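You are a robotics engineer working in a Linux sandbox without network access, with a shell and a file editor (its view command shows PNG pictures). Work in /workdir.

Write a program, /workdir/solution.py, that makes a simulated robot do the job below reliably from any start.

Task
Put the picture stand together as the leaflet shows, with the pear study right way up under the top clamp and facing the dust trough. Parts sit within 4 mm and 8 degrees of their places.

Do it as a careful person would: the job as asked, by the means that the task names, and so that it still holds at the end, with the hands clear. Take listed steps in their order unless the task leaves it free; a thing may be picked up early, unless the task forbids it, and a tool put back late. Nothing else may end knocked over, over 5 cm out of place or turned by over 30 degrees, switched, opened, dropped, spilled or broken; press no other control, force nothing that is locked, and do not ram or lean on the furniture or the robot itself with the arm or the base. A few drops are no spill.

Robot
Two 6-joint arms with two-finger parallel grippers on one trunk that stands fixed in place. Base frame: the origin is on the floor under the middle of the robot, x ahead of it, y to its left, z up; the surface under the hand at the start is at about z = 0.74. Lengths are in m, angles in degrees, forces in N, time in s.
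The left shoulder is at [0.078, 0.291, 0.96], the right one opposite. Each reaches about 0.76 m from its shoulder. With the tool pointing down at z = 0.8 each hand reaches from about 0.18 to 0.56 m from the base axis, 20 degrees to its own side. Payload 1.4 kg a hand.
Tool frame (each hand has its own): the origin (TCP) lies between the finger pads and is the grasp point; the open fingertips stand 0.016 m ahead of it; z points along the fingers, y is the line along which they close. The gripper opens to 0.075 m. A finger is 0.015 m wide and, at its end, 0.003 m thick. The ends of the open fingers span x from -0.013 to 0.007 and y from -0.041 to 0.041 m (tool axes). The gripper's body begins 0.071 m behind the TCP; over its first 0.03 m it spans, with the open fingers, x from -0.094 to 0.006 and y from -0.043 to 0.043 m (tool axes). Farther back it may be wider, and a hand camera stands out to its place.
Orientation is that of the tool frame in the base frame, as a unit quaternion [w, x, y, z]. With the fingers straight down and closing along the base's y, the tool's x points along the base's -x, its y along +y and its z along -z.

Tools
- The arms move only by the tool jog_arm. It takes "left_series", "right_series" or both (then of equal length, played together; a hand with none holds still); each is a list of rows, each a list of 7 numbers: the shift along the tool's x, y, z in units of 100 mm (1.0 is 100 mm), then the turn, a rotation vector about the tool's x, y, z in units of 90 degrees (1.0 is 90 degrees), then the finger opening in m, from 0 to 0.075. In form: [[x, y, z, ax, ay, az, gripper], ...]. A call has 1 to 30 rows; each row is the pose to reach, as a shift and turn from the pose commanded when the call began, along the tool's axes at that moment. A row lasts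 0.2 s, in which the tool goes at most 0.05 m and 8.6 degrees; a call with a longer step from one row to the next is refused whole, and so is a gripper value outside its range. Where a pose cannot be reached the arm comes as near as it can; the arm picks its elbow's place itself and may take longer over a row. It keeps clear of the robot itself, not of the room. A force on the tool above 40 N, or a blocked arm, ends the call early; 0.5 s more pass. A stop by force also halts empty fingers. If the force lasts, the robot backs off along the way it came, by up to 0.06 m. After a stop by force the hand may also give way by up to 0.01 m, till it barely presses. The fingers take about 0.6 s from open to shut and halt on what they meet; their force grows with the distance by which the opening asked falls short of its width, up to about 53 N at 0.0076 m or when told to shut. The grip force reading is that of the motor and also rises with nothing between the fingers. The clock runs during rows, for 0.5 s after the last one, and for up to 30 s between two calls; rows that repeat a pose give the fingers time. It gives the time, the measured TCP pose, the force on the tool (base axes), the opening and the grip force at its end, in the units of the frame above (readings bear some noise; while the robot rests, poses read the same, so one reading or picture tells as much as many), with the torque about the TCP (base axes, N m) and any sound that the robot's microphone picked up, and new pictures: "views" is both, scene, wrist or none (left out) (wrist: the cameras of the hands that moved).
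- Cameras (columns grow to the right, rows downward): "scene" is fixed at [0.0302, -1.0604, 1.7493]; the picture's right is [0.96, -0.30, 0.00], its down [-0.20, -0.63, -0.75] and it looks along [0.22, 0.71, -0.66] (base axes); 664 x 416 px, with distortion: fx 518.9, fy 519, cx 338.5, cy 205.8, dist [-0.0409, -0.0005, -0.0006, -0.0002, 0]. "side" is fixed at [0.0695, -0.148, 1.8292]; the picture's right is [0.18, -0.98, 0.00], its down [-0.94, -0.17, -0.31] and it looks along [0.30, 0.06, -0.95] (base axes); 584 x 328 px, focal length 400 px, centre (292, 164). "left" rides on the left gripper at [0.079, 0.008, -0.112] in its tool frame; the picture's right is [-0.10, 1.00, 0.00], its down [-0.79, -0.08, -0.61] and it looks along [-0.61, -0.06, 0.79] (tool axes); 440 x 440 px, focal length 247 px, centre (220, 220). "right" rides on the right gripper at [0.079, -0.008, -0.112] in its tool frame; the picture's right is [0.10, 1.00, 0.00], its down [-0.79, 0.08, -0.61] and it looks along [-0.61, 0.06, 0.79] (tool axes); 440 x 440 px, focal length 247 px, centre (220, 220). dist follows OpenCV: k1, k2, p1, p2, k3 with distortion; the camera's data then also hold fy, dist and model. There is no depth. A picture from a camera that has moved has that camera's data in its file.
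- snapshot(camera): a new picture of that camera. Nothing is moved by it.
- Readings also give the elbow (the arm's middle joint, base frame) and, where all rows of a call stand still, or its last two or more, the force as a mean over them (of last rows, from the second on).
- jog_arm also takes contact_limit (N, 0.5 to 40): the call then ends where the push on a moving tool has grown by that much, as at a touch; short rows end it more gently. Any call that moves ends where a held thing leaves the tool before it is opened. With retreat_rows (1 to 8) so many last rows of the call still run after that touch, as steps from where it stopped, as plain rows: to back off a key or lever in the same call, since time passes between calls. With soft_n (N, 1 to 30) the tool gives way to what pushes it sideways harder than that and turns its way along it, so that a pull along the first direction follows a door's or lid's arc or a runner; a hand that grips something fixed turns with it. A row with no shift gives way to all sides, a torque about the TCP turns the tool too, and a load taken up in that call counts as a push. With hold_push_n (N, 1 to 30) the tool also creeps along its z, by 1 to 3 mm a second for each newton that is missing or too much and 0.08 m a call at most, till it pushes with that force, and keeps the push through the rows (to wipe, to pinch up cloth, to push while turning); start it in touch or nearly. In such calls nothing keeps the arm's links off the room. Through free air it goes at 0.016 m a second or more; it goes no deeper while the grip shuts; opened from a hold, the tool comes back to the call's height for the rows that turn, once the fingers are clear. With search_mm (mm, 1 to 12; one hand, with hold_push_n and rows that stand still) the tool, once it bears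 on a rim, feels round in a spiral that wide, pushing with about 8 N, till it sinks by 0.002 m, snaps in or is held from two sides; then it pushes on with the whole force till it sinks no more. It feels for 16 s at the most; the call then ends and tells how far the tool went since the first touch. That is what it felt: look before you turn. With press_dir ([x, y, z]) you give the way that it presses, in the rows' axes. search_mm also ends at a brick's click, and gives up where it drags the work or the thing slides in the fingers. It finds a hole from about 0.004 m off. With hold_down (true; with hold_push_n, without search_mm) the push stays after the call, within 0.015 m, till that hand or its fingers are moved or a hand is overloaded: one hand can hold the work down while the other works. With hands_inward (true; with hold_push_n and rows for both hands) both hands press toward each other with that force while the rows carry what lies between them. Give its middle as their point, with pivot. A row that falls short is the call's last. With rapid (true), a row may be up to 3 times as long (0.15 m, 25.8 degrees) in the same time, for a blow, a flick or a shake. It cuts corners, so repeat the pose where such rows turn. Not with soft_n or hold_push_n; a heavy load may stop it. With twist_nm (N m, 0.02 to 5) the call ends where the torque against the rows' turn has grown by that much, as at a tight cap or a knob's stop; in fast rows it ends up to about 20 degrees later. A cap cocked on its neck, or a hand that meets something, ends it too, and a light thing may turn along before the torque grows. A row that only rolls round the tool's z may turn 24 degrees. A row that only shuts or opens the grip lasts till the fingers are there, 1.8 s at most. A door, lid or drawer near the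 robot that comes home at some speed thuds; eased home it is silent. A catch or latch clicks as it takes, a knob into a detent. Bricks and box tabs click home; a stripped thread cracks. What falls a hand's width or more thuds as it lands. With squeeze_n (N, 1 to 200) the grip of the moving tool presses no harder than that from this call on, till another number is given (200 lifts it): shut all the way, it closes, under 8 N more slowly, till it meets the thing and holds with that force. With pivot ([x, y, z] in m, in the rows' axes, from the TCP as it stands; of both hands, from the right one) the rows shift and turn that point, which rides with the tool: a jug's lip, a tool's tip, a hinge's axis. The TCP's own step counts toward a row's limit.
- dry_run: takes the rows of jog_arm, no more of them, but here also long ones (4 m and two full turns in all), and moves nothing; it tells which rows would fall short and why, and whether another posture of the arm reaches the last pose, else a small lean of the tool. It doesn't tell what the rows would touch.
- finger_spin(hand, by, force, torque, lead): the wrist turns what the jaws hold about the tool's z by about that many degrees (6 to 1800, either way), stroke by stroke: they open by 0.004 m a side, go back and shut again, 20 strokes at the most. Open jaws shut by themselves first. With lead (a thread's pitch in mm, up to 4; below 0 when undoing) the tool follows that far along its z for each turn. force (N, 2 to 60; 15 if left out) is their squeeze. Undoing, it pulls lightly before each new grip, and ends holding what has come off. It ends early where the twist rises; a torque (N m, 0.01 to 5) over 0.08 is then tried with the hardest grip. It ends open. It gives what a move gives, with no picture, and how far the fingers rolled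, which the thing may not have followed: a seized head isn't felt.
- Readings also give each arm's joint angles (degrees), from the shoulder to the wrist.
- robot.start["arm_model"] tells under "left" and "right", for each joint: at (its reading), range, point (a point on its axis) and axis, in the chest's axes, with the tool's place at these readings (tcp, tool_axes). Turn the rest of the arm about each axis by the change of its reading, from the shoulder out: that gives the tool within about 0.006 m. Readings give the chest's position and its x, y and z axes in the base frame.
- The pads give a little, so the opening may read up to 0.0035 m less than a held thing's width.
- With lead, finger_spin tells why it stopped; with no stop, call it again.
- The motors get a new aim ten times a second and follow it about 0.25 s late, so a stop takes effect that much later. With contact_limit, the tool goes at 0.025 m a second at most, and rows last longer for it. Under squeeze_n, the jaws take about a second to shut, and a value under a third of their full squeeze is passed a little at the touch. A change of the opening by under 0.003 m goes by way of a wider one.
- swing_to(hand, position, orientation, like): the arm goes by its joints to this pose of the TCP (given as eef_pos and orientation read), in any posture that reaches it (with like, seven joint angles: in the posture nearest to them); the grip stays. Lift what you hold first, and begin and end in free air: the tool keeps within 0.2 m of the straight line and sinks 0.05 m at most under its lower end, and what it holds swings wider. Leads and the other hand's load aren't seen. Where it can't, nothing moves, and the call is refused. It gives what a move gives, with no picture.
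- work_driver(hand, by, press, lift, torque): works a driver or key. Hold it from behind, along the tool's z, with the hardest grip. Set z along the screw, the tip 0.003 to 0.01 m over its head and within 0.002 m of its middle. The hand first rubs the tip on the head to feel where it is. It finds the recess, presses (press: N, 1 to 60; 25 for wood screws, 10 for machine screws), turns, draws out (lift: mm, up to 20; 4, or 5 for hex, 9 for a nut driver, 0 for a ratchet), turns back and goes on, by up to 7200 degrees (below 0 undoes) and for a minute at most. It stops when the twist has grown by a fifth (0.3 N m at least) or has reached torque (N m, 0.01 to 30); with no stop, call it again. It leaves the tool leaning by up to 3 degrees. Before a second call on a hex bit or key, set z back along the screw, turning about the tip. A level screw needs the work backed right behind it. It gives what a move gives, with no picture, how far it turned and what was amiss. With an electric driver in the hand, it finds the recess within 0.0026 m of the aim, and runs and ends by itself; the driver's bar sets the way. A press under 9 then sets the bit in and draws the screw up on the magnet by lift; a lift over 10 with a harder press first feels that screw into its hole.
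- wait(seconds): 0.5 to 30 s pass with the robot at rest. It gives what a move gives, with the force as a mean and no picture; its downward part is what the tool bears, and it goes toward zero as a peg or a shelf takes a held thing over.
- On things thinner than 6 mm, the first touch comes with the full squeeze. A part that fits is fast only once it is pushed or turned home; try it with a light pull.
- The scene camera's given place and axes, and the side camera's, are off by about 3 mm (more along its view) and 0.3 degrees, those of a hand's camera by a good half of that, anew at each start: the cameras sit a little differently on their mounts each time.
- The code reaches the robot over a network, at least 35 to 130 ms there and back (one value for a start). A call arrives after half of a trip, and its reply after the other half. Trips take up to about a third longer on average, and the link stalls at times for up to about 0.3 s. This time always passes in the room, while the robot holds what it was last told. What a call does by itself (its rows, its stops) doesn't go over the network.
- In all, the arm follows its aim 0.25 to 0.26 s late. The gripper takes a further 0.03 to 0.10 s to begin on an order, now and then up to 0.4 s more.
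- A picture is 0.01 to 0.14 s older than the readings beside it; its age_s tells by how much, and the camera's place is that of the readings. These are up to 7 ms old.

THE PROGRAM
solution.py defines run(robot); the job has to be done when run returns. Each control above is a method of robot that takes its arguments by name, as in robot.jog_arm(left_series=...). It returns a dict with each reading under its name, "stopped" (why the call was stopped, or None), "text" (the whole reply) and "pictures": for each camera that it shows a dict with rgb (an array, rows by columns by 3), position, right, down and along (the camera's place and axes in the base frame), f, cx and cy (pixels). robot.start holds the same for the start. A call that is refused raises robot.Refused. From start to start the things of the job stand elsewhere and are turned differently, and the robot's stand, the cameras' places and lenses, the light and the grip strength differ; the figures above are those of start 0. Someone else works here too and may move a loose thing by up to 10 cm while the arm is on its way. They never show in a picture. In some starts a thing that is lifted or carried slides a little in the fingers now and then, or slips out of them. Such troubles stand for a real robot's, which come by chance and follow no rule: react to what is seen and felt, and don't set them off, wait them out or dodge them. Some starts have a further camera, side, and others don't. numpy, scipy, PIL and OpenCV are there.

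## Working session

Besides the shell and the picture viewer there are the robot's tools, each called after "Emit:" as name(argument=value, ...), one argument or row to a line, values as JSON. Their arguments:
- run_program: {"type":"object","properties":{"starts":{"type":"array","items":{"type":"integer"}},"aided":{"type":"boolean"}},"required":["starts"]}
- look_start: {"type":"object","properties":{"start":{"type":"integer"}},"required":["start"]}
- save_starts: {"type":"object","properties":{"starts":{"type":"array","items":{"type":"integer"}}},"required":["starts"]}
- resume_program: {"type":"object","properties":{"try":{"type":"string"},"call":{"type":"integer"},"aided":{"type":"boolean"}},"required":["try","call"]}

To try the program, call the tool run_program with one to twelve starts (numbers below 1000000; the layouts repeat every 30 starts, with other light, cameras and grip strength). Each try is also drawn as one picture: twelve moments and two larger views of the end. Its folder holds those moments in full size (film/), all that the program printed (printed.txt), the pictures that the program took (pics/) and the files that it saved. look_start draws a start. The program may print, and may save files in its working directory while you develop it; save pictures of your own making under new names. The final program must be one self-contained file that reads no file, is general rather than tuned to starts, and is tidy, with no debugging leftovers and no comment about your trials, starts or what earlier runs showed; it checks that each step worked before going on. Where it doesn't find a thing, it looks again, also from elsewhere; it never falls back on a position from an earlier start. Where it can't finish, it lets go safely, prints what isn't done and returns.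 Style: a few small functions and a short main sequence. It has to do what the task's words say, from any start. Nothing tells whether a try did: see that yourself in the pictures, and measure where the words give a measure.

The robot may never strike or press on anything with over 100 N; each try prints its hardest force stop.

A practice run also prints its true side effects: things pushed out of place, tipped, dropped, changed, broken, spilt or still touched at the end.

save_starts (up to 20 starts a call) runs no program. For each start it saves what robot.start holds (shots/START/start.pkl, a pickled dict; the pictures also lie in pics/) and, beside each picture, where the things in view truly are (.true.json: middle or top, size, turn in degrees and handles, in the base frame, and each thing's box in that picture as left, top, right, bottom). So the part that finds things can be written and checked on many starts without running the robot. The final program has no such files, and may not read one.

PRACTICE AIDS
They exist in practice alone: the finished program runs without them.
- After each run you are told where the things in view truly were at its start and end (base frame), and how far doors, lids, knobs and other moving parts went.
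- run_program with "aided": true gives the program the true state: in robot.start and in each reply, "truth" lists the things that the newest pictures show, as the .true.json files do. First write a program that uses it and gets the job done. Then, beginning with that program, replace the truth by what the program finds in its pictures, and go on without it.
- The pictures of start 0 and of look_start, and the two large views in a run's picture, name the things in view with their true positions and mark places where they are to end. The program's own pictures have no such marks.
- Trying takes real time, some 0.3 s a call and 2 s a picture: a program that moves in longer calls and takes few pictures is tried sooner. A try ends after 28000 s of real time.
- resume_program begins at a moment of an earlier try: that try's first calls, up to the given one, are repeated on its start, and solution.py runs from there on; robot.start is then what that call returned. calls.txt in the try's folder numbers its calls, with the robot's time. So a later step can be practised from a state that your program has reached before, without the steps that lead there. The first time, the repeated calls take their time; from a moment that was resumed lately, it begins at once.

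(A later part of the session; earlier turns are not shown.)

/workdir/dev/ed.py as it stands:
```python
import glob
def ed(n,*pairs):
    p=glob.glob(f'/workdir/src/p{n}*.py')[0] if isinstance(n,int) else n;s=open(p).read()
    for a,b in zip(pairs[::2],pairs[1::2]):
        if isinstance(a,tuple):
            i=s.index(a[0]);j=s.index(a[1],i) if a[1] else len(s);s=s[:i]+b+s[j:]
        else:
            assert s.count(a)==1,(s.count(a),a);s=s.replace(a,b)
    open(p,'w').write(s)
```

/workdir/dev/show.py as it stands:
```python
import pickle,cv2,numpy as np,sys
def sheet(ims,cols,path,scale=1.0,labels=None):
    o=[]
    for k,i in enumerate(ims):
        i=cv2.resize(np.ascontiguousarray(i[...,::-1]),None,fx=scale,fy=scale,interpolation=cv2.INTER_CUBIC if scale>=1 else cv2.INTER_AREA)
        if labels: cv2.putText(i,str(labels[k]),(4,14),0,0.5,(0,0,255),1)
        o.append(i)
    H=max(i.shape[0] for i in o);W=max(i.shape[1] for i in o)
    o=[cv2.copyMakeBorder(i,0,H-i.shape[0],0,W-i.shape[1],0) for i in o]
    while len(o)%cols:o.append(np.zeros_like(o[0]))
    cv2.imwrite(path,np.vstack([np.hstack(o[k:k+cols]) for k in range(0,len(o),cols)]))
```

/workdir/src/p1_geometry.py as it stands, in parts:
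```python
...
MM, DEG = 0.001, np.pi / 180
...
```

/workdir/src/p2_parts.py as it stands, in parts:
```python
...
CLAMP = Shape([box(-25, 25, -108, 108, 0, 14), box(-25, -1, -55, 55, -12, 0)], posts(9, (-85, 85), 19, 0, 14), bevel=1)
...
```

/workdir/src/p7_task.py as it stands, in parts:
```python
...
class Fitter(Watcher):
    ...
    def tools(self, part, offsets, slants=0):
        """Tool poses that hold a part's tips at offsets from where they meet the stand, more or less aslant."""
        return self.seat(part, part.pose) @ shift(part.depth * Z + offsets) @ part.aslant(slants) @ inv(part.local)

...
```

```bash
cd /workdir && ls src && wc -l src/* && cat src/p7*.py
```

```text
p1_geometry.py
p2_parts.py
p3_arm.py
p4_vision.py
p5_plan.py
p6_watch.py
p7_task.py
   95 src/p1_geometry.py
  140 src/p2_parts.py
  275 src/p3_arm.py
  307 src/p4_vision.py
  390 src/p5_plan.py
  180 src/p6_watch.py
  328 src/p7_task.py
 1715 total
# ---------------------------------------------------------------- putting together

class Fitter(Watcher):
    """Takes the parts up and seats them."""

    def move(self, arm, pose):
        self.travel(arm, arm.reach(pose)[0])

    def watch(self, arm, groups, *poses):
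        """Brings the other hand to where it sees groups of points while this one goes through poses."""
        sweep = np.vstack([np.linspace(arm.q, arm.reach(pose)[0], 3) for pose in poses])
        self.travel(self.other(arm), self.vantage(self.other(arm), groups, sweep))

    def surround(self, things):
        """Brings the empty hands, the nearer one first, to where they see the things from two sides."""
        for arm in sorted(self.arms, key=lambda arm: apart(arm.pose, things[0].pose)[0]):
            if arm.grip:
                self.watch(self.other(arm), [edge_points([thing]) for thing in things], self.other(arm).pose)

    def confirm(self, views, subjects, least=FAINT):
        log("presence", subjects[0].name, round(presence(views, self.things, subjects), 2))  # DEV
        if presence(views, self.things, subjects) < least:
            raise Trouble(f"the {subjects[0].name} is not where it should be")

    @staticmethod
    def grasp(arm, part, grasp, lean=0):
        """Closes a hand that stands before a part on it."""
        before, tool = part.pose @ grasp @ np.array([CLEAR, np.eye(4)]) @ leaning(lean)
        arm.settle(before, 3 * MM)
        arm.settle(tool, 2 * MM)
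        log("grasp error", untwist(inv(tool) @ arm.pose) / spread(1, 1))  # DEV
        if apart(arm.pose, tool)[0] > 8 * MM:
            raise Trouble(f"something keeps the fingers off the {part.name}")
        arm.set_grip(0)
        log("closed", arm.opening, untwist(inv(tool) @ arm.pose) / spread(1, 1))  # DEV
        if not part.gripped(arm, grasp, lean):
            raise Trouble(f"the fingers missed the {part.name}")
        part.put(part.pose, arm)
        part.grasp = grasp
        part.square(lean)
        arm.load = part.weight * Z, apply(part.local, part.shape.bounds).mean(0)
        arm.relax()

    def check_hold(self, part, and_stand=False):
        """Looks how a part sits in the fingers."""
        part.square()
        arm, expected, slid = part.parent, part.pose, part.slid()
        views = self.look(self.arms, part, IN_HAND[:-1] if part.threaded else IN_HAND)
        if presence(views, self.things, [part]) < SURE:
            views = self.look(self.arms, part, IN_HAND, slid)
        log("in hand", untwist(part.local @ part.grasp) / spread(1, 1), part.parent.opening)  # DEV
        if (sunk := (expected - part.pose)[2, 3]) > 0.02:
            arm.glide(slide(Z, sunk) @ arm.pose)
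            raise Trouble(f"the {part.name} has slid far in the fingers")
        if (about := self.wrong_way(views, part)) is not None:
            part.local, part.grasp = part.local @ about, about @ part.grasp
            raise Trouble(f"the {part.name} is the other way round")
        self.confirm(views, [part])
        if and_stand:
            self.confirm(views, self.stand)

    def wrong_way(self, views, part):
        """The half turn, if any, by which a held part differs from what it was taken for when it lay."""
        if part.shape is STUDY:
            return picture_turn(*np.vstack([view.face_colours(part) for view in views]).T)
        if not part.threaded:
            return None
        pose = part.pose
        kept, turned = (match(views, self.things, part, guess, IN_HAND[1])[0] for guess in pose @ turn(Z, [0, 180]))
        log("facing", int(kept - turned))  # DEV
        part.put(pose, part.parent)
        return turn(Z, 180) if turned > kept + 15 else None

    def let_go(self, arm):
        arm.relax()
        arm.grip, arm.load = min(arm.opening + FINGER_ROOM, WIDE_OPEN), NO_LOAD
        arm.relax()
        arm.glide(retreats(arm, arm.pose[None])[0])
        onward = arm.pose @ np.array([np.eye(4), *CLEAR @ leaning([-16, -8, 0, 8, 16])])
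        q, margin = arm.reach(onward)
        costs = strain(margin, self.clearance(arm, q)) + apart(arm.pose, onward)[1] / 8
        arm.glide(onward[costs.argmin()], 0.008)

    def approach(self, arm, part, opening, tool, onward):
        """Brings a hand before a pose on a part, and looks with both hands just where the part is."""
        self.park()
        arm.set_grip(opening)
        self.move(arm, part.pose @ tool @ STAND_OFF)
        self.watch(arm, [edge_points([part])], part.pose @ tool, onward)
        self.confirm(self.look(self.arms, part), [part], SEEN)

    def drag(self, part):
        """Shoves a part with the shut fingers to where a hand can take it."""
        arm, start, end = self.plan_drag(part)
        start, end = inv(part.pose) @ np.array([start, end])
        self.approach(arm, part, MM, start, part.pose @ end)
        arm.settle(part.pose @ start @ slide(Z, -0.015))
        arm.glide(part.pose @ start, 4 * MM)
        log("hooked", untwist(inv(part.pose @ start) @ arm.pose) / spread(1, 1))  # DEV
        arm.glide(part.pose @ end, 4 * MM, push=1.5 * rotate(part.pose, unit((end - start)[:3, 3])))
        log("dragged", rotate(part.pose, (end - start)[:3, 3]) / MM, (arm.pose - part.pose @ end)[:3, 3] / MM)  # DEV
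        arm.relax()
        arm.glide(arm.pose @ STAND_OFF)
        part.lose()

    def pick(self, part):
        if not (plan := self.plan_pick(part)):
            return self.drag(part)
        arm, grasp, lean = plan
        tool = part.choose(grasp) @ leaning(lean)
        self.approach(arm, part, part.width(grasp) + FINGER_ROOM, tool, part.lifted(lean) @ tool)
        self.grasp(arm, part, grasp, lean)
        if not self.entered(part):
            arm.glide(part.lifted(lean) @ inv(part.local), 0.008)
            self.check_hold(part)

    def hand_over(self, part):
        giver, taker = part.parent, self.other(part.parent)
        meeting, grasp = self.plan_handover(part)
        self.move(giver, meeting @ inv(part.local))
        taker.set_grip(part.width(grasp) + FINGER_ROOM)
        self.watch(giver, [edge_points([part])], giver.pose)
        self.check_hold(part)
        self.move(taker, part.pose @ grasp @ STAND_OFF)
        self.look([taker])
        self.grasp(taker, part, grasp)
        self.let_go(giver)

    def lean(self, part):
        """How far the tops of the uprights are off their places, if the part goes over them."""
        top = np.r_[UPRIGHT.bounds[1] * Z, 1]
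        tops = [(upright.pose - self.seat(upright, upright.pose)) @ top for upright in self.parts[:2]]
        return np.mean(tops, 0)[:3] * (X + Y) * part.threaded

    def tools(self, part, offsets, slants=0):
        """Tool poses that hold a part's tips at offsets from where they meet the stand, more or less aslant."""
        return self.seat(part, part.pose) @ shift(part.depth * Z + offsets) @ part.aslant(slants) @ inv(part.local)

    def line_up(self, part, release):
        """Brings a part over its seat, and the other hand to where it can watch."""
        self.move(part.parent, part.hovering(self.seat(part, release)) @ inv(part.local))
        openings = np.vstack([edge_points(self.stand, tip) for tip in apply(part.pose, part.tips)])
        self.watch(part.parent, [edge_points([part]), openings], release @ inv(part.local))
        self.check_hold(part, and_stand=True)

    def feel_in(self, part):
        """Sets a part down aslant beside its place, wags it across till it drops in, and rights it."""
        arm, aside = part.parent, part.aside
        beyond, wag = -3 * MM * np.sign(aside), MM * np.cross(unit(aside), Z)
        endwise = 1.5 * Y * (part.shape in (TROUGH, STUDY))
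        arm.settle(self.tools(part, aside + HOVER * Z, 1), points=apply(part.local, part.tips))
        log("before look", self.misfit(part).ravel() / MM)  # DEV
        self.check_hold(part, and_stand=True)
        middle = self.lean(part)
        log("after look", self.misfit(part).ravel() / MM, "lean", middle / MM)  # DEV
        arm.settle(self.tools(part, middle + aside + 5 * MM * Z, 1), points=apply(part.local, part.tips))
        arm.glide(self.tools(part, middle + aside - MM * Z, 1), 2 * MM)
        log("touch", self.misfit(part).ravel() / MM)  # DEV
        t = np.linspace(0, 1, 25)[:, None]
        self.rub(part, middle + aside * (1 - t) + beyond * t + 3 * wag * np.sin(6 * np.pi * t) - MM * Z, 1, endwise * t)
        log("swept", self.misfit(part).ravel() / MM)  # DEV
        t, sunk = t[::2], max((self.tools(part, 0 * Z, 1) @ part.local - part.pose)[2, 3], MM)
        depths = np.minimum(sunk + t * min(2 * sunk, 0.01), part.depth)
        self.rub(part, middle + beyond * (1 - t) + wag * np.sin(4 * np.pi * t) - depths * Z, 1 - t[:, 0], endwise)
        log("righted", self.misfit(part).ravel() / MM)  # DEV

    def rub(self, part, offsets, slants=0, shove=0):
        """Moves a part's tips through offsets, pressing them down, pushing them along and shoving them (N)."""
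        push = rotate(part.pose, unit(np.gradient(offsets, axis=0) * (X + Y)) + shove) - 2 * Z
        path = part.parent.reach(self.tools(part, offsets, slants))[0]
        part.parent.follow(path, push, apply(part.local, part.toe)[0])

    def enter(self, part):
        for _ in range(4):
            self.feel_in(part)
            self.check_hold(part)
            log("seen", self.misfit(part).ravel() / MM, untwist(inv(self.seat(part, part.pose)) @ part.pose)[3:] / DEG)  # DEV
            if self.entered(part):
                return
            part.parent.glide(slide(Z, 0.015) @ part.parent.pose, 5 * MM)
        raise Trouble(f"the {part.name} does not go in")

    def lower(self, part, short):
        """Lowers a part that has entered, in stages, easing off where it binds."""
        arm, bottom = part.parent, short - part.depth
        for _ in range(3 + int(-bottom / 0.025)):
            height = max(self.misfit(part)[:, 2].mean() - 0.025, bottom)
            arm.glide(self.tools(part, height * Z), 4 * MM,
                      push=-Z * (height == -part.depth), at=apply(part.local, part.tips).mean(0))
            log("down", self.misfit(part).ravel() / MM, "wanted", round(height / MM))  # DEV
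            if self.misfit(part)[:, 2].max() > height + 7 * MM:
                arm.relax()
                part.square()
                self.look(self.arms, part, IN_HAND)
                if part.shape is CLAMP:
                    self.gather(part)
            elif height == bottom:
                return

    def gather(self, clamp):
        """Sways the clamp so that its lips catch the picture; makes way for a picture that has tipped too far."""
        self.check_seat(study := self.parts[-2])
        if not self.seated(study):
            clamp.parent.glide(self.tools(clamp, 3 * HOVER * Z), 4 * MM)
            self.set_down(clamp)
            self.fit(study)
            raise Trouble(f"the {study.name} had tipped")
        sway = np.outer(np.sin(np.linspace(0, 2 * np.pi, 25)), -5 * MM * X)
        self.rub(clamp, sway + (self.misfit(clamp)[:, 2].mean() - 3 * MM) * Z)
        log("gathered", self.misfit(clamp).ravel() / MM)  # DEV

    def place(self, part, release):
        arm, short = part.parent, round((release - self.seat(part, release))[2, 3], 3)
        if not self.entered(part):
            self.line_up(part, release)
            self.enter(part)
        self.lower(part, short)
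        part.put(self.seat(part, release), self.foot)
        self.let_go(arm)
        self.check_seat(part)

    def check_seat(self, part):
        """Looks whether a part that has left a hand is in its seat, has tipped, is stuck above it or has gone."""
        self.surround([part])
        views = self.look(self.arms, part, [AT_REST])
        seat, fits = self.seat(part, part.pose), []
        stuck = slide(Z, np.arange(0, part.depth + 4 * MM, 4 * MM)) @ seat
        for guess in [*stuck, *seat @ part.tipped([0, -3.5, 3.5, -7])]:
            _, share, pose = match(views, self.things, part, guess, NEAR[1])
            fits.append((share + 0.06 * self.seated(part), pose))
        share, pose = max(fits, key=first)
        part.put(pose, self.foot)
        log("seated", self.seated(part) * 1, round(share, 2), untwist(inv(seat) @ pose) / spread(1, 1), "foot", untwist(self.foot.local) / spread(1, 1))  # DEV
        if share < SURE:
            part.lose()

    def step(self, part):
        """Does what comes next for a part."""
        if not part.held:
            return self.pick(part)
        costs, releases = self.placing_costs(part.parent, part, inv(part.local)[None])
        log("placing cost", costs.min())  # DEV
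        if not self.entered(part):
            self.travel(self.other(part.parent), PARKED)
            if costs.min() > 3 * HANDOVER_COST:
                return self.hand_over(part)
        self.place(part, releases[costs.argmin()])

    def recover(self, part):
        """Gets the hands clear after a trouble and looks for everything anew; a held part stays held."""
        holder = part.parent if part.held else None
        fallen = part.held and not part.gripped(holder, part.grasp)
        for arm in self.arms:
            with suppress(Trouble):
                if fallen or arm is not holder:
                    self.let_go(arm)
                elif self.over_seat(part):
                    arm.glide(slide(Z, 2 * HOVER) @ arm.pose, 4 * MM)
        if fallen and self.over_seat(part):
            part.put(self.seat(part, part.pose), self.foot)
            self.check_seat(part)
        elif fallen:
            part.lose()
        elif holder:
            self.watch(holder, [edge_points([part])], holder.pose)
            self.check_hold(part)
        self.find()

    def fit(self, part):
        for _ in range(16):
            if part.local is None:
                self.find()
            if self.seated(part):
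                return
            try:
                self.step(part)
            except Trouble as trouble:
                print(f"Looking again: {trouble}.")
                log("TROUBLE", trouble)  # DEV
                with suppress(Trouble):
                    self.recover(part)
        raise Trouble(f"the {part.name} could not be seated")

    def inspect(self):
        """Looks whether all parts are still in the finished stand."""
        self.surround(self.parts)
        views = self.look(self.arms)
        for part in self.parts:
            self.confirm(views, [part])

    def set_down(self, part):
        """Lays a held part down, where there is room, as flat as the hand can."""
        arm, count = part.parent, 20000
        self.park()
        tilts = np.linspace(0, 1, count)[:, None] ** 2 * RANDOM.normal(size=(count, 3))
        poses = part.shape.laid(np.c_[RANDOM.uniform([0.33, -0.5, 0], [0.48, 0.5, 0], (count, 3)), tilts])
        tools = slide(Z, BOARD_TOP + HOVER - part.shape.lowest(poses)) @ poses @ inv(part.local)
        q, margin = arm.reach(tools)
        tools = tools[margin > 15][self.clearance(arm, q[margin > 15], WIDE_OPEN) > 0.9 * HOVER]
        if not len(tools):
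            raise Trouble(f"there is no room to lay the {part.name} down")
        self.move(arm, slide(Z, LIFT) @ tools[0])
        arm.glide(slide(Z, -HOVER) @ tools[0], 5 * MM)
        part.put(part.pose, self.board)
        self.let_go(arm)

    def finish(self):
        """Frees the hands, takes them away and tells what is not done."""
        for part in self.parts:
            if not self.seated(part):
                print(f"Not done: the {part.name} is not in its place.")
            if part.held:
                with suppress(Trouble):
                    self.set_down(part)
        with suppress(Trouble):
            self.park()


def run(robot):
    fitter = Fitter(robot)
    try:
        fitter.survey()
        for part in fitter.parts:
            fitter.fit(part)
        fitter.inspect()
    except Exception as trouble:  # whatever it is, the hands must let go and get clear
        print(f"Giving up: {trouble}.")
    fitter.finish()
```

```bash
cd /workdir && diff -r /tmp/src_B src; cat build.py; ls; ls runs 2>/dev/null | tail -5; df -h /workdir; free -m
```

```text
diff -r /tmp/src_B/p1_geometry.py src/p1_geometry.py
9a10
> from functools import reduce
diff -r /tmp/src_B/p2_parts.py src/p2_parts.py
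24c24
<     return np.min([norm(points - np.clip(points, low, high)) for low, high in boxes], 0)
---
>     return reduce(np.minimum, (norm(points - np.clip(points, low, high)) for low, high in boxes))
diff -r /tmp/src_B/p4_vision.py src/p4_vision.py
21a22,38
> def edge_layers(rgb):
>     """The strength of a picture's edges, from 0 to 127, in each of twelve directions."""
>     smooth = cv2.GaussianBlur(rgb, (0, 0), 0.7)
>     dx, dy = cv2.Sobel(smooth, -1, 1, 0) / 8, cv2.Sobel(smooth, -1, 0, 1) / 8
>     cosine, sine = (dx * dx - dy * dy).sum(-1), (2 * dx * dy).sum(-1)
>     contrast = np.sqrt(np.hypot(cosine, sine)) / (smooth.mean(-1) + 40)
>     strength, angle = 127 * np.clip((contrast - 0.015) / (contrast + 0.04), 0, 1), np.arctan2(sine, cosine)
>     return np.array([np.uint8(strength * np.exp(4 * np.cos(angle - k * np.pi / 6) - 4) + 0.5) for k in range(12)])
> 
> 
> def blurred(layers, blur):
>     """Edge layers spread over some pixels, less what all directions have in common."""
>     disc = cv2.getStructuringElement(cv2.MORPH_ELLIPSE, (blur | 1, blur | 1))
>     layers = np.int8([cv2.GaussianBlur(cv2.dilate(layer, disc), (0, 0), blur / 2) for layer in layers])
>     return layers - np.int8(layers.mean(0) + 0.5)
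> 
> 
31,37c48
<         smooth = cv2.GaussianBlur(self.rgb, (0, 0), 0.7)
<         dx, dy = cv2.Sobel(smooth, -1, 1, 0) / 8, cv2.Sobel(smooth, -1, 0, 1) / 8
<         cosine, sine = (dx * dx - dy * dy).sum(-1), (2 * dx * dy).sum(-1)
<         contrast = np.sqrt(np.hypot(cosine, sine)) / (smooth.mean(-1) + 40)
<         strength, angle = np.clip((contrast - 0.015) / (contrast + 0.04), 0, 1), np.arctan2(sine, cosine)
<         layers = [strength * self.field * np.exp(4 * np.cos(angle - k * np.pi / 6) - 4) for k in range(12)]
<         self.edges = {0: (255 * np.array(layers)).astype(np.uint8)}
---
>         self.edges = {0: edge_layers(self.rgb) * self.field}
46,48c57
<             disc = cv2.getStructuringElement(cv2.MORPH_ELLIPSE, (blur | 1, blur | 1))
<             layers = np.array([cv2.GaussianBlur(cv2.dilate(layer, disc), (0, 0), blur / 2) for layer in self.edges[0]])
<             self.edges[blur] = ((layers - layers.mean(0)) * self.field).astype(np.int16)
---
>             self.edges[blur] = blurred(self.edges[0], blur) * self.field
53c62
<         return lookup(self.edges[blur], self.eye.pixels(points), layer) / 255
---
>         return lookup(self.edges[blur], self.eye.pixels(points), layer) / 127
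225c234
<         merit = np.hstack([view.agreement(some, *edges, 4).mean(-1) for some in np.array_split(poses, 10)])
---
>         merit = np.hstack([view.agreement(some, *edges, 4).mean(-1) for some in np.array_split(poses, 40)])
233,234c242,243
<     return [sum(seen * [view.agreement(np.eye(4), SPOTS, heading[None, :3, 1], 4) for view in views]) / (sum(seen) + 1)
<             for heading in HEADINGS]
---
>     return [np.float32(sum(seen * [view.agreement(np.eye(4), SPOTS, along, 4) for view in views]) / (sum(seen) + 1))
>             for along in HEADINGS[:, None, :3, 1]]
247c256,258
<     heading, row, column = np.unravel_index(np.argsort(-np.array(merits), None)[:20000], np.shape(merits))
---
>     merits = np.array(merits)
>     best = np.flatnonzero(merits >= np.percentile(merits, 99))
>     heading, row, column = np.unravel_index(best[np.argsort(-merits.flat[best])], merits.shape)
diff -r /tmp/src_B/p5_plan.py src/p5_plan.py
89,91c89,93
<         tools = shift(RANDOM.choice(tips, 100000)) @ random_poses(0, 0, 100000) @ shift(-FINGERTIP)
<         tools = tools[tools[:, :3, 2] @ up < -0.7]
<         return tools[self.clears(tools, 0, MM) & self.clears(tools @ slide(Z, -6 * MM), 0, MM)]
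---
>         turns = random_poses(0, 0, 100000)
>         turns = turns[turns[:, :3, 2] @ up < -0.7]
>         tools = shift(RANDOM.choice(tips, len(turns))) @ turns @ shift(-FINGERTIP)
>         return np.vstack([some[self.clears(some, 0, MM) & self.clears(some @ slide(Z, -6 * MM), 0, MM)]
>                           for some in np.array_split(tools, 10)])
235c237
<         return arm.reach(self.meetings[:, None] @ grasps)[1]
---
>         return np.vstack([arm.reach(some[:, None] @ grasps)[1] for some in np.split(self.meetings, 10)])
diff -r /tmp/src_B/p6_watch.py src/p6_watch.py
80c80
<             view.eye = copy(view.eye)
---
>             view.eye, view.edges = copy(view.eye), {0: view.edges[0]}
#!/usr/bin/env python3
"""build.py final | dev [last_part] | resume RUNDIR part [last_part]"""
import sys,glob,pickle,os
src=''.join(open(f).read().rstrip('\n')+'\n\n\n' for f in sorted(glob.glob('/workdir/src/p*.py'))).rstrip('\n')+'\n'
a=sys.argv[1:]
if a[0]=='final':
    src=''.join(l for l in src.splitlines(True) if not l.rstrip().endswith('# DEV'))
else:
    res=None;last=a[1] if len(a)>1 else 9
    if a[0]=='resume':
        b=open(f'/workdir/runs/{a[1]}/state{a[2]}.pkl','rb').read();st=pickle.load(open('/workdir/shots/%d/start.pkl'%(int(a[1].split('start')[1])%30),'rb'));[p.update(rgb=p['rgb'][:1,:1].copy()) for p in st['pictures'].values()];res=(b,int(a[2]),pickle.dumps(st));last=a[3] if len(a)>3 else 9
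        print('resume at call',pickle.loads(b)[0])
    src+=f'\nRESUME, LAST = {res!r}, {last}\n'+open('/workdir/dev/hooks.py').read()+(open(os.environ['EXP']).read() if 'EXP' in os.environ else '')
compile(src,'solution.py','exec');open('/workdir/solution.py','w').write(src);print(len(src.splitlines()),'lines')
build.py
dev
pics
py
runs
shots
solution.py
src
start0
042_start137
042_start138
042_start139
042_start140
042_start141
Filesystem      Size  Used Avail Use% Mounted on
/dev/vda        252G   11G   71G  14% /
               total        used        free      shared  buff/cache   available
Mem:            3984         382        3166          13         688        3602
Swap:              0           0           0
```

```bash
cd /workdir && ls runs/042_start130; cat runs/042_start130/printed.txt; cat dev/t84.py; cat dev/t83.py; ls dev | tr '\n' ' '
```

```text
calls.txt
film
film.png
pics
printed.txt
solution.py
Looking again: the left arm may not go there.
"""last hand pictures, turned upright"""
import sys,glob,cv2,json,numpy as np
sys.path.insert(0,'/workdir/dev')
from show import sheet
ims=[]
for r in sorted(glob.glob(f'/workdir/runs/{sys.argv[1]}_*')):
    fs=sorted(glob.glob(r+'/pics/*t.png'),key=lambda f:int(f.split('/')[-1].split('_')[0]))[-4:]
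    J={f:json.load(open(f[:-3]+'json')) for f in fs}
    f=min(fs,key=lambda f:J[f]['position'][0]+.7*J[f]['position'][2]);j=J[f]
    a=np.degrees(np.arctan2(j['right'][2],-j['down'][2]))
    im=cv2.warpAffine(cv2.imread(f)[...,::-1].copy(),cv2.getRotationMatrix2D((220,170),a,1.0)+[[0,0,-70],[0,0,-20]],(300,300));cv2.putText(im,r[-3:],(5,20),0,.6,(255,255,0),2);ims.append(im)
sheet(ims,5 if len(ims)<11 else 6,'/workdir/pics/a.png',.9)
import sys,glob,cv2,numpy as np
sys.path.insert(0,'/workdir/dev')
from show import sheet
ims=[]
for r in sorted(glob.glob(f'/workdir/runs/{sys.argv[1]}_*')):
    im=cv2.imread(sorted(glob.glob(r+'/film/*.png'))[-1])[...,::-1];h,w=im.shape[:2]
    im=cv2.resize(np.ascontiguousarray(im[int(h*.25):int(h*.85),int(w*.33):int(w*.7)]),(300,304),interpolation=cv2.INTER_CUBIC);cv2.putText(im,r[-3:],(5,20),0,.6,(255,255,0),2);ims.append(im)
sheet(ims,5,'/workdir/pics/a.png',1)
cams.pkl ed.py errs.pkl fall hooks.py kin.py l lib.py lint.py mov.py q s shapes.py show.py sim.py simall t1.py t10.py t11.py t12.py t13.py t14.py t15.py t16.py t17.py t18.py t19.py t2.py t20.py t21.py t22.py t23.py t24.py t25.py t26.py t27.py t28.py t29.py t3.py t30.py t31.py t32.py t33.py t34.py t35.py t36.py t37.py t4.py t40.py t41.py t42.py t43.py t44.py t45.py t46.py t47.py t48.py t49.py t5.py t50.py t51.py t52.py t53.py t54.py t55.py t56.py t57.py t58.py t59.py t6.py t60.py t61.py t62.py t63.py t64.py t65.py t66.py t67.py t68.py t69.py t7.py t70.py t71.py t72.py t73.py t74.py t75.py t76.py t77.py t78.py t79.py t8.py t80.py t81.py t82.py t83.py t84.py t85.py t86.py t87.py t88.py t89.py t9.py v.py vis.py x1.py x2.py x3.py x4.py x_drag.py x_drop.py x_feel.py 
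```

```bash
cd /workdir && cat src/p1*.py src/p2*.py src/p3*.py
```

```text
"""Puts the picture stand together: uprights, ledge, dust trough, pear study, top clamp.

Box models of the parts are fitted to the edges in the hand cameras' pictures, which gives both
the parts' poses and the hands' true poses. A planner picks hand and grasp for each part and
passes it to the other hand where needed. The free hand watches each fitting from the side.
Poses are 4 x 4 matrices, lengths in m, joint angles in degrees.
"""
from contextlib import suppress
from copy import copy
from functools import reduce
from itertools import product
from operator import itemgetter

import cv2
import numpy as np
from scipy.linalg import block_diag
from scipy.optimize import linprog
from scipy.spatial.distance import cdist
from scipy.spatial.transform import Rotation

MM, DEG = 0.001, np.pi / 180
X, Y, Z = np.eye(3)
RANDOM = np.random.default_rng(0)
first = itemgetter(0)


class Trouble(Exception):
    """A step did not go as planned."""


# ---------------------------------------------------------------- poses

def twist(v):
    """The pose(s) given by a shift and a rotation vector."""
    v = np.asarray(v, float)
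    T = np.tile(np.eye(4), v.shape[:-1] + (1, 1))
    T[..., :3, 3] = v[..., :3]
    if v[..., 3:].any():
        R = Rotation.from_rotvec(v[..., 3:].reshape(-1, 3)).as_matrix()
        T[..., :3, :3] = R.reshape(v.shape[:-1] + (3, 3))
    return T


def untwist(T):
    return np.concatenate([T[..., :3, 3], Rotation.from_matrix(T[..., :3, :3]).as_rotvec()], -1)


def shift(p):
    return twist(np.concatenate([p, np.zeros_like(p)], -1))


def slide(axis, lengths):
    return shift(np.multiply.outer(lengths, axis))


def turn(axis, degrees):
    v = np.multiply.outer(degrees, axis) * DEG
    return twist(np.concatenate([np.zeros_like(v), v], -1))


def random_poses(low, high, count):
    return twist(np.c_[RANDOM.uniform(low, high, (count, 3)), Rotation.random(count, RANDOM).as_rotvec()])


def inv(T):
    return np.linalg.inv(T)


def rotate(T, vectors):
    return vectors @ np.swapaxes(T[..., :3, :3], -1, -2)


def apply(T, points):
    return rotate(T, points) + T[..., None, :3, 3]


def norm(v):
    return np.sqrt(np.einsum("...i,...i", v, v))


def unit(v):
    return v / (norm(v)[..., None] + 1e-12)


def apart(A, B):
    """Distance and angle (degrees) between poses."""
    v = untwist(inv(A) @ B)
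    return norm(v[..., :3]), norm(v[..., 3:]) / DEG


def spread(mm, degrees):
    """Standard deviations of a pose, along and about its three axes."""
    return np.r_[np.ones(3) * mm * MM, np.ones(3) * degrees * DEG]


# ---------------------------------------------------------------- shapes of the things

def box(x0, x1, y0, y1, z0, z1):
    return np.array([[x0, y0, z0], [x1, y1, z1]]) * MM


def posts(x, ys, side, z0, z1):
    return [box(x - side / 2, x + side / 2, y - side / 2, y + side / 2, z0, z1) for y in ys]


def carve(solid, hole):
    """The boxes that are left of one box when another is cut out of it."""
    if (np.minimum(solid[1], hole[1]) <= np.maximum(solid[0], hole[0])).any():
        return [solid]
    solid, pieces = solid.copy(), []
    for axis, end in product((1, 0, 2), (0, 1)):
        if solid[0, axis] < hole[end, axis] < solid[1, axis]:
            pieces.append(solid.copy())
            pieces[-1][1 - end, axis] = solid[end, axis] = hole[end, axis]
    return pieces


def box_distance(boxes, points):
    return reduce(np.minimum, (norm(points - np.clip(points, low, high)) for low, high in boxes))


def box_crossed(boxes, eyes, points):
    eyes, slope = eyes[..., None, :], 1 / (points - eyes + 1e-12)[..., None, :]
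    a, b = (boxes[:, 0] - eyes) * slope, (boxes[:, 1] - eyes) * slope
    near, far = np.minimum(a, b).max(-1), np.maximum(a, b).min(-1)
    return ((near < far) & (near < 1) & (far > 0)).any(-1)


class Shape:
    """A solid made of boxes, with points strewn along its edges and the ways up in which it may lie."""

    def __init__(self, solids, holes=(), rests=turn(Y, [0, 180, 90, 270]), bevel=0):
        for hole in holes:
            solids = [piece for solid in solids for piece in carve(solid, hole)]
        self.boxes, self.rests = np.array(solids), rests
        self.bounds = np.array([self.boxes[:, 0].min(0), self.boxes[:, 1].max(0)])
        self.corners = np.array(list(product(*self.bounds.T)))
        points, axis, steps = self.box_edges()
        axes = np.eye(3)
        quarters = np.array([a * axes[axis - 1] + b * axes[axis - 2] for a in (-1, 1) for b in (-1, 1)])
        filled = box_distance(self.boxes, points + 0.1 * MM * quarters) == 0
        edge = filled.sum(0) % 2 == 1
        self.points, self.along = points[edge], (axes[axis] * steps)[edge]
        self.outward = -(quarters * filled[..., None]).sum(0)[edge]
        self.bevels = bevel * MM * (np.isclose(self.points[:, None], self.bounds).sum((1, 2)) == 2)

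    def body(self):
        """Random points in the solid, many of them on its outside."""
        points = np.clip(RANDOM.uniform(*self.bounds + [[-0.01], [0.01]], (2000, 3)), *self.bounds)
        return points[box_distance(self.boxes, points) == 0]

    def laid(self, twists):
        """Poses with the middle at given places and tilts, lying any way up and round."""
        headings, rests = turn(Z, RANDOM.uniform(0, 360, len(twists))), RANDOM.choice(self.rests, len(twists))
        return twist(twists) @ headings @ rests @ shift(-self.bounds.mean(0))

    def lowest(self, poses):
        return apply(poses, self.corners)[..., 2].min(-1)

    def box_edges(self):
        rows = []
        for bounds, axis in product(self.boxes, range(3)):
            low, high = bounds[:, axis]
            step = 12 * MM if high - low > 0.28 else 4 * MM
            values = list(bounds.T)
            values[axis] = np.arange(np.ceil((low + MM) / step), (high - MM) / step) * step
            rows += product(*values, [axis], [step])
        rows = np.unique(np.round(rows, 6), axis=0)
        return rows[:, :3], rows[:, 3].astype(int), rows[:, 4:]


# Sizes in mm. In each shape x runs from the stand's front to its back and z is up.
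BOARD = Shape([box(-150, 150, -380, 380, -10, 0), box(60, 100, -365, -165, 0, 22)]
              + posts(105, (220, 310), 35.6, 0, 30)
              + [box(x - 30, x + 30, y - 4.5, y + 4.5, 0, z) for x, z in ((-100, 8), (0, 18)) for y in (180, 340)],
              posts(105, (220, 310), 20.4, 4, 30) + [box(76.5, 83.5, -357, -173, 4, 22)])
FOOT = Shape([box(-75, 75, -125, 125, 0, 22)] + posts(30, (-85, 85), 35, 22, 58),
             posts(30, (-85, 85), 18.8, 22, 58) + [box(-59.3, -16.7, -91.2, 91.2, 16, 22)], turn(Y, [0]))
UPRIGHT = Shape(posts(0, (0,), 18, -30, 190), rests=turn(X, [90, 0]), bevel=0.8)
LEDGE = Shape([box(-25, 25, -108, 108, -10, 10)],
              posts(9, (-85, 85), 19, -10, 10) + [box(-16, -10, -91.2, 91.2, 2, 10)], bevel=1)
TROUGH = Shape([box(-20, 20, -90, 90, -11, 11)], [box(-18, 18, -88, 88, -9, 11)], bevel=1)
STUDY = Shape([box(-2.5, 2.5, -90, 90, -65, 65)], rests=turn(Y, [90]))
CLAMP = Shape([box(-25, 25, -108, 108, 0, 14), box(-25, -1, -55, 55, -12, 0)], posts(9, (-85, 85), 19, 0, 14), bevel=1)
TABLE = Shape([box(195, 1000, -1000, 1000, 700, 740)])
TRUNK = Shape([box(-300, 150, -445, 445, 805, 835), box(-300, 120, -445, 445, 700, 805)]
              + posts(60, (-300, 300), 90, 835, 930) + posts(-60, (0,), 100, 835, 1700))
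LEAFLET = Shape([box(0, 100, -310, 270, 0, 320)])
TABLE_TOP, BOARD_TOP = 0.74, 0.75


class Thing:
    """A shape with a pose, which rides on its parent: another thing, a hand or nothing."""

    def __init__(self, name, shape, parent=None, at=None):
        self.name, self.shape, self.parent = name, shape, parent
        self.local = None if at is None else shift(np.array(at) * MM)

    @property
    def pose(self):
        return self.parent.pose @ self.local if self.parent else self.local

    @property
    def pivot(self):
        """The frame about which the thing is apt to shift: the fingers if it is held."""
        return self.parent.pose if self.held else self.pose

    @property
    def held(self):
        return isinstance(self.parent, Arm)

    def put(self, pose, parent=None):
        self.parent, self.local = parent, inv(parent.pose) @ pose if parent else pose

    def nudge(self, v):
        self.put(self.pivot @ twist(v) @ inv(self.pivot) @ self.pose, self.parent)

    def chain(self):
        return [self] + (self.parent.chain() if self.parent else [])

    def distance(self, points):
        points = apply(inv(self.pose), points)
        distance = box_distance(self.shape.bounds[None], points)
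        near = distance < 0.07
        distance[near] = box_distance(self.shape.boxes, points[near])
        return distance

    def hides(self, eyes, points):
        eyes, points = np.broadcast_arrays(apply(inv(self.pose), eyes), apply(inv(self.pose), points))
        hidden = box_crossed(self.shape.bounds[None], eyes, points)
        hidden[hidden] = box_crossed(self.shape.boxes, eyes[hidden], points[hidden])
        return hidden


PEDESTAL = Thing("pedestal", Shape([box(-300, 168, -450, 450, 795, 853)]), at=0 * Z)  # as the cameras see it
# ---------------------------------------------------------------- the arms

UPPER_ARM, FOREARM, FOREARM_BEND, WRIST, SHOULDER_OUT = 0.264, 0.2523, 13.76, 0.074, 0.02
WRIST_TO_TOOL = np.array([0.044, 0.0, 0.1663])
# Degrees by which a moving joint trails its aim: in any case, and per m of the hand's lever.
FRICTION, LEVER_FRICTION = np.array([0.3, -0.1, 0, 0.5, 0.6, 0.55]), 2.7
STIFFNESS = np.array([80, 80, 80, 10, 10, 10]) * DEG  # N m per degree
WIDE_OPEN, NO_LOAD = 0.075, (0 * Z, 0 * Z)
# Standard deviations of what lies between readings and truth. Per joint: offset, sag under the
# hand's weight, gain and play; last the shifts of the shoulder and of the camera.
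ARM_ERRORS = np.array([[3, 3, 3, 4, 2.5, 2.5], [1, 1, 1, 8, 8, 1], [0.006] * 6,
                       [0.12, 0.1, 0.1, 0.2, 0.25, 0.2], np.array([25, 25, 5, 1.5, 1.5, 1.5]) * MM])
FINGER = [(0.016, -0.005, 0.003), (0.004, -0.013, 0.005), (-0.008, -0.023, 0.007), (-0.024, -0.036, 0.013),
          (-0.04, -0.052, 0.02), (-0.06, -0.092, 0.0245)]  # sections: z, x of the back edge, thickness
HAND_BALLS = np.array([(x, y, -0.084, 0.024) for x in (-0.008, -0.044, -0.08) for y in (-0.027, 0, 0.027)]
                      + [(-0.044, 0, z, 0.037) for z in (-0.115, -0.145, -0.175)]
                      + [(x, 0, -0.125, 0.014) for x in (0.005, 0.03, 0.055)] + [(0.087, 0, -0.123, 0.026)])
LINK_BALLS = [np.array([(0, 0, z, 0.05) for z in (0.14, 0.2, 0.264)]),
              np.array([(-0.03, 0, 0.06, 0.05), (-0.02, 0, 0.12, 0.045), (-0.01, 0, 0.18, 0.045), (0, 0, 0.25, 0.048)]),
              np.array([(-0.058, 0, 0.074, 0.048), (-0.03, 0, 0.03, 0.04)])]


def hand_balls(opening):
    """Balls (x, y, z, radius) that fill a hand, in its tool frame."""
    fingers = [(x, side * thick / 2, min(z, 0.0145), thick / 2) for z, back, thick in FINGER
               for x in np.linspace(back + thick / 2, 0.008 - thick / 2, 3) for side in (-1, 1)]
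    outward = np.vstack([np.sign(fingers) * [0, 0.5, 0, 0], 0 * HAND_BALLS])
    return np.vstack([fingers, HAND_BALLS]) + np.multiply.outer(opening, outward)


def ball_gap(points, radii, others, other_radii):
    """The least gap between two sets of balls; the first set may come in many poses."""
    chunks = np.array_split(points.reshape(-1, 3), points.size // 6000 + 1)
    gaps = np.concatenate([(cdist(chunk, others) - other_radii).min(1) for chunk in chunks])
    return (gaps.reshape(points.shape[:-1]) - radii).min(-1)


def arm_balls(links, opening):
    """Centres and radii of balls that fill a whole arm."""
    centres = [apply(link, balls[..., :3]) for link, balls in zip(links, LINK_BALLS + [hand_balls(opening)])]
    return np.concatenate(centres, -2), np.vstack(LINK_BALLS + [hand_balls(0)])[:, 3]


def leeway(links, opening, other_links):
    """The room that is left before the robot, going by its readings, refuses to come nearer to itself."""
    (centres, radii), others = arm_balls(links, opening), arm_balls(other_links, 0)[0]
    margins, big = np.r_[np.full(7, 0.028), 0.005, 0.005, np.full(len(radii) - 9, -0.008)], radii > 0.02
    return np.minimum((box_distance(TRUNK.boxes, centres) - radii - np.maximum(margins, 0.022)).min(-1),
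                      ball_gap(centres[..., big, :], (radii + margins)[big], others[big], (radii + margins)[big]))


class Linkage:
    """An arm's kinematics, with a running estimate of how it differs from its readings."""

    def __init__(self, name, start):
        model = start["arm_model"][name]
        self.sign = -1 if name == "left" else 1
        self.base = np.add(start["chest position"], model["point"][0][:2] + model["point"][1][2:])
        self.limits = np.delete(model["range"], 2, 0).T
        self.errors, self.doubt = np.zeros((5, 6)), np.diag(ARM_ERRORS.ravel() ** 2)

    def links(self, q):
        """Frames of the upper arm, forearm, wrist and tool."""
        q = np.moveaxis(q, -1, 0)
        upper = shift(self.base) @ turn(Z, self.sign * q[0]) @ slide(X, SHOULDER_OUT) @ turn(Y, q[1])
        fore = upper @ slide(Z, UPPER_ARM) @ turn(Y, q[2] - FOREARM_BEND)
        wrist = fore @ slide(Z, FOREARM) @ turn(Y, q[3] + FOREARM_BEND)
        hand = wrist @ slide(Z, WRIST) @ turn(X, self.sign * (q[4] - 90)) @ turn(Z, self.sign * q[5])
        return upper, fore, wrist, hand @ shift(WRIST_TO_TOOL)

    def solve(self, T):
        """Joint angles for tool pose(s), and the reach that is left to spare."""
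        R = T[..., :3, :3]
        x, y, z = np.moveaxis(T[..., :3, 3] - R @ WRIST_TO_TOOL - self.base, -1, 0)
        yaw = np.arctan2(y, x)
        out, side, up = np.moveaxis(turn(Z, -yaw / DEG)[..., :3, :3] @ R, (-2, -1), (0, 1))
        pitch = np.arctan2(out[2], up[2]) % (2 * np.pi)
        r, h = np.hypot(x, y) - SHOULDER_OUT - WRIST * np.sin(pitch), z - WRIST * np.cos(pitch)
        bend = np.arccos(np.clip((r * r + h * h - UPPER_ARM ** 2 - FOREARM ** 2) / (2 * UPPER_ARM * FOREARM), -1, 1))
        shoulder = np.arctan2(r, h) - np.arctan2(FOREARM * np.sin(bend), UPPER_ARM + FOREARM * np.cos(bend))
        elbow = bend + FOREARM_BEND * DEG
        q = [self.sign * yaw, shoulder, elbow, pitch - shoulder - elbow,
             np.arccos(np.clip(self.sign * side[2], -1, 1)), self.sign * np.arctan2(side[0], side[1])]
        return np.stack(q, -1) / DEG, UPPER_ARM + FOREARM - np.hypot(r, h)

    def jacobian(self, q):
        """The tool's motion in its own frame for one degree of each joint."""
        return untwist(inv(self.links(q)[3]) @ self.links(q + 0.01 * np.eye(6))[3]).T / 0.01

    def error_terms(self, q):
        """How much of its offset, sag, gain and play shows in each joint at these angles."""
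        upper, fore, wrist, tool = self.links(q)
        weight, levers = apply(tool, HAND_BALLS[9:10, :3])[..., 0, :], np.zeros_like(q)
        for joint, frame in enumerate((upper, fore, wrist, wrist @ slide(Z, WRIST) @ turn(Z, 90)), 1):
            levers[..., joint] = np.cross(frame[..., :3, 1], weight - frame[..., :3, 3])[..., 2]
        return np.stack([np.ones_like(q), levers, q - self.limits.mean(0), np.ones_like(q)], -2)

    def joint_errors(self, q):
        return (self.error_terms(q) * self.errors[:4]).sum(-2)

    def true_links(self, q):
        links = [shift(self.errors[4, :3]) @ link for link in self.links(q + self.joint_errors(q))]
        return links[:3] + [links[3] @ shift(self.errors[4, 3:])]

    def reach(self, T):
        """The readings at which the tool is truly at pose(s) T, and the margin to the arm's limits."""
        q, spare = self.solve(shift(-self.errors[4, :3]) @ T @ shift(-self.errors[4, 3:]))
        q = q - self.joint_errors(q)
        margins = np.minimum(q - self.limits[0], self.limits[1] - q) - [0, 0, 0, 0, 12, 0]
        return q, np.minimum(margins.min(-1), np.minimum(spare / (4 * MM), q[..., 2] - FOREARM_BEND - 10))

    def error_effects(self, q):
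        """The tool's motion for one unit of each of the arm's errors."""
        J, tool = self.jacobian(q + self.joint_errors(q)), self.true_links(q)[3]
        shifts = np.vstack([np.hstack([tool[:3, :3].T, np.eye(3)]), np.zeros((3, 6))])
        return np.hstack([J * terms for terms in self.error_terms(q)] + [shifts])

    def tool_doubt(self, q):
        effects = self.error_effects(q)
        return effects @ self.doubt @ effects.T + np.diag(spread(0.1, 0.03) ** 2)

    def learn(self, q, seen, seen_doubt):
        """Kalman update from the tool's pose as the camera has found it."""
        before = self.tool_doubt(q)
        gain = self.doubt @ self.error_effects(q).T @ inv(before)
        for _ in range(2):
            self.errors += (gain @ untwist(inv(self.true_links(q)[3]) @ seen)).reshape(5, 6)
        self.doubt -= gain @ (before - seen_doubt) @ gain.T

    def forget_play(self, travel):
        keep = np.ones((5, 6))
        keep[3] = 0.95 * np.exp(-travel / 4)
        self.errors *= keep
        self.doubt = self.doubt * np.outer(keep, keep) + np.diag(((1 - keep ** 2) * ARM_ERRORS ** 2).ravel())


class Eye:
    """A camera; `pose` is that of the frame which carries it."""

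    def __init__(self, name, picture, carrier=None):
        camera = shift(picture["position"])
        camera[:3, :3] = Rotation.from_matrix(np.c_[picture["right"], picture["down"], picture["along"]]).as_matrix()
        self.name, self.pose = name, camera if carrier is None else carrier
        self.mount, self.size = inv(self.pose) @ camera, picture["rgb"].shape[:2]
        self.focal, self.centre = picture["f"], np.array([picture["cx"], picture["cy"]]) - 0.5

    @property
    def camera(self):
        return self.pose @ self.mount

    @property
    def pivot(self):
        return self.pose

    def nudge(self, v):
        self.pose = self.pose @ twist(v)

    def chain(self):
        return [self]

    def pose_doubt(self):
        return np.diag(spread(4, 0.4) ** 2)

    def pixels(self, points):
        """Where points of the camera's frame show in its picture."""
        return points[..., :2] / np.maximum(points[..., 2:], MM) * self.focal + self.centre

    def field(self):
        return np.ones(self.size, np.uint8)


class Arm(Linkage, Eye):
    """Moves one arm; `q` are its readings and `pose` is where its tool truly is."""

    def __init__(self, robot, name, pair):
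        Linkage.__init__(self, name, robot.start)
        self.robot, self.name, self.pair, self.grip = robot, name, pair, WIDE_OPEN
        self.trim, self.load = np.zeros(6), NO_LOAD
        self.restart(robot.start)
        Eye.__init__(self, name, robot.start["pictures"][name], self.pose)

    def pose_doubt(self):
        return self.tool_doubt(self.q)

    def bulk(self):
        return arm_balls(self.true_links(self.q), self.opening)

    def field(self):
        """The pixels of the hand's camera that its own gripper leaves free."""
        field, sections = super().field(), zip(FINGER, FINGER[1:] + [(-0.074, -0.094, 0.0245)])
        hulls = [[(x, side * (self.opening / 2 + y), z)
                  for z, back, thick in pair for x in (0.008, back) for y in (0, thick)]
                 for pair in sections for side in (-1, 1)]
        for hull in hulls + [list(product((0.008, -0.094), (-0.043, 0.043), (-0.063, -0.125)))]:
            outline = self.pixels(apply(inv(self.mount), np.array(hull)))
            cv2.fillConvexPoly(field, cv2.convexHull(outline.round().astype(np.int32)), 0)
        return field

    def read(self, reply):
        rotation = Rotation.from_quat(np.roll(reply[self.name + "_orientation"], -1))
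        self.q = self.solve(twist(np.r_[reply[self.name + "_eef_pos"], rotation.as_rotvec()]))[0]
        self.opening = reply[self.name + "_gripper_width"]
        self.pose = self.true_links(self.q)[3]

    def restart(self, reply):
        """Takes the measured pose as the commanded one, as the robot does at first and after a stop."""
        self.read(reply)
        self.aim, self.lean = self.links(self.q)[3], np.zeros(6)

    def send(self, aims):
        """Plays poses as rows, cutting steps that are too long for a row."""
        poses = [self.aim]
        for aim in aims:
            step = untwist(inv(poses[-1]) @ aim)
            count = int(max(norm(step[:3]) / 0.047, norm(step[3:]) / (8.2 * DEG))) + 1
            poses += list(poses[-1] @ twist(np.outer(np.arange(1, count + 1) / count, step)))
        poses = np.array(poses[1:])
        while len(poses):
            within_half_turn = np.cumprod(apart(self.aim, poses[:30])[1] < 165).sum()
            (batch, poses), before = np.split(poses, [within_half_turn]), self.q
            rows = np.c_[untwist(inv(self.aim) @ batch) / spread(100, 90), np.full(len(batch), self.grip)]
            series = {self.name + "_series": rows.tolist()}
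            if "would fall short" in self.robot.dry_run(**series)["text"]:
                log("SOUND  ", self.robot.dry_run(**series)["text"].split("(", 1)[1], self.solve(batch[-1])[0])  # DEV
                raise Trouble(f"the {self.name} arm may not go there")
            reply = self.robot.jog_arm(**series)
            self.read(reply)
            self.forget_play(np.abs(self.q - before))
            self.aim = batch[-1]
            if reply["stopped"] or "out of reach" in reply["text"]:
                for arm in self.pair if reply["stopped"] else [self]:
                    arm.restart(reply)
                raise Trouble(reply["stopped"] or f"the {self.name} arm fell short")

    def lead(self, q, force, at):
        """By how many degrees the aims must lead the soft joints for a force (N) at a point of the tool."""
        J = self.jacobian(q).T / DEG
        return rotate(self.links(q)[3], J[:, :3] + np.cross(J[:, 3:], at)) @ force / STIFFNESS

    def follow(self, path, push=0 * Z, at=0 * Z):
        """Goes through joint angles, making up for friction and load; a point of the tool may push."""
        aims, last = [], self.q
        for q, force in zip(path, np.broadcast_to(push, (len(path), 3))):
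            self.lean, last = np.clip(self.lean + (q - last) / 0.25, -1, 1), q
            friction = FRICTION + LEVER_FRICTION * np.abs(self.error_terms(q)[1])
            aims.append(q + self.lean * friction + self.trim + self.lead(q, force, at) + self.lead(q, *self.load))
        self.send(self.links(np.clip(aims + aims[-1:], self.limits[0] + 0.3, self.limits[1] - 0.3))[3])

    def glide(self, goal, pace=0.012, **options):
        """Goes straight to a pose, by `pace` m a row."""
        step = untwist(inv(self.pose) @ goal)
        count = int(max(norm(step[:3]), 0.2 * norm(step[3:])) / pace) + 1
        path, margin = self.reach(self.pose @ twist(np.outer(np.arange(1, count + 1) / count, step)))
        if margin.min() < -3 or np.abs(np.diff(np.vstack([self.q, path]), axis=0)).max() > 30:
            raise Trouble("a straight move is out of reach")
        self.follow(path, **options)

    def settle(self, goal, within=1.5 * MM, points=np.zeros((1, 3)), tries=4):
        """Glides to a pose through free air and trims until points of the tool frame are there."""
        for _ in range(tries):
            self.glide(goal)
            if norm(apply(goal, points) - apply(self.pose, points)).max() < within:
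                return
            self.trim = np.clip(self.trim + 0.4 * (self.reach(goal)[0] - self.q), -3, 3)

    def relax(self):
        """Stays where it is without pressing on anything."""
        self.lean, self.trim = np.zeros((2, 6))
        self.follow([self.q])

        self.grip = opening
        self.send([self.aim])
```

```bash
cd /workdir && python3 - <<'E'
import sys
sys.path.insert(0,'/workdir/dev')
from ed import ed
ed(7,'''        arm, bottom = part.parent, short - part.depth
''','''        arm, bottom = part.parent, short - part.depth
        back = -1.5 * MM * Y * (part.shape is CLAMP)  # rights the uprights, which give way to the picture's shove
''','''self.tools(part, height * Z), 4 * MM,''','''self.tools(part, back + height * Z), 4 * MM,''')
E
./build.py final && python3 dev/lint.py; time P=25 ./py dev/sim.py 5 3 2>&1 | tail -15
```

```text
1689 lines
long refine 25
long send 23
3 15s | P9.3r H6.0 C4.4 | P9.5l H5.9 C4.1
real	0m16.408s
user	0m16.132s
sys	0m0.265s
```

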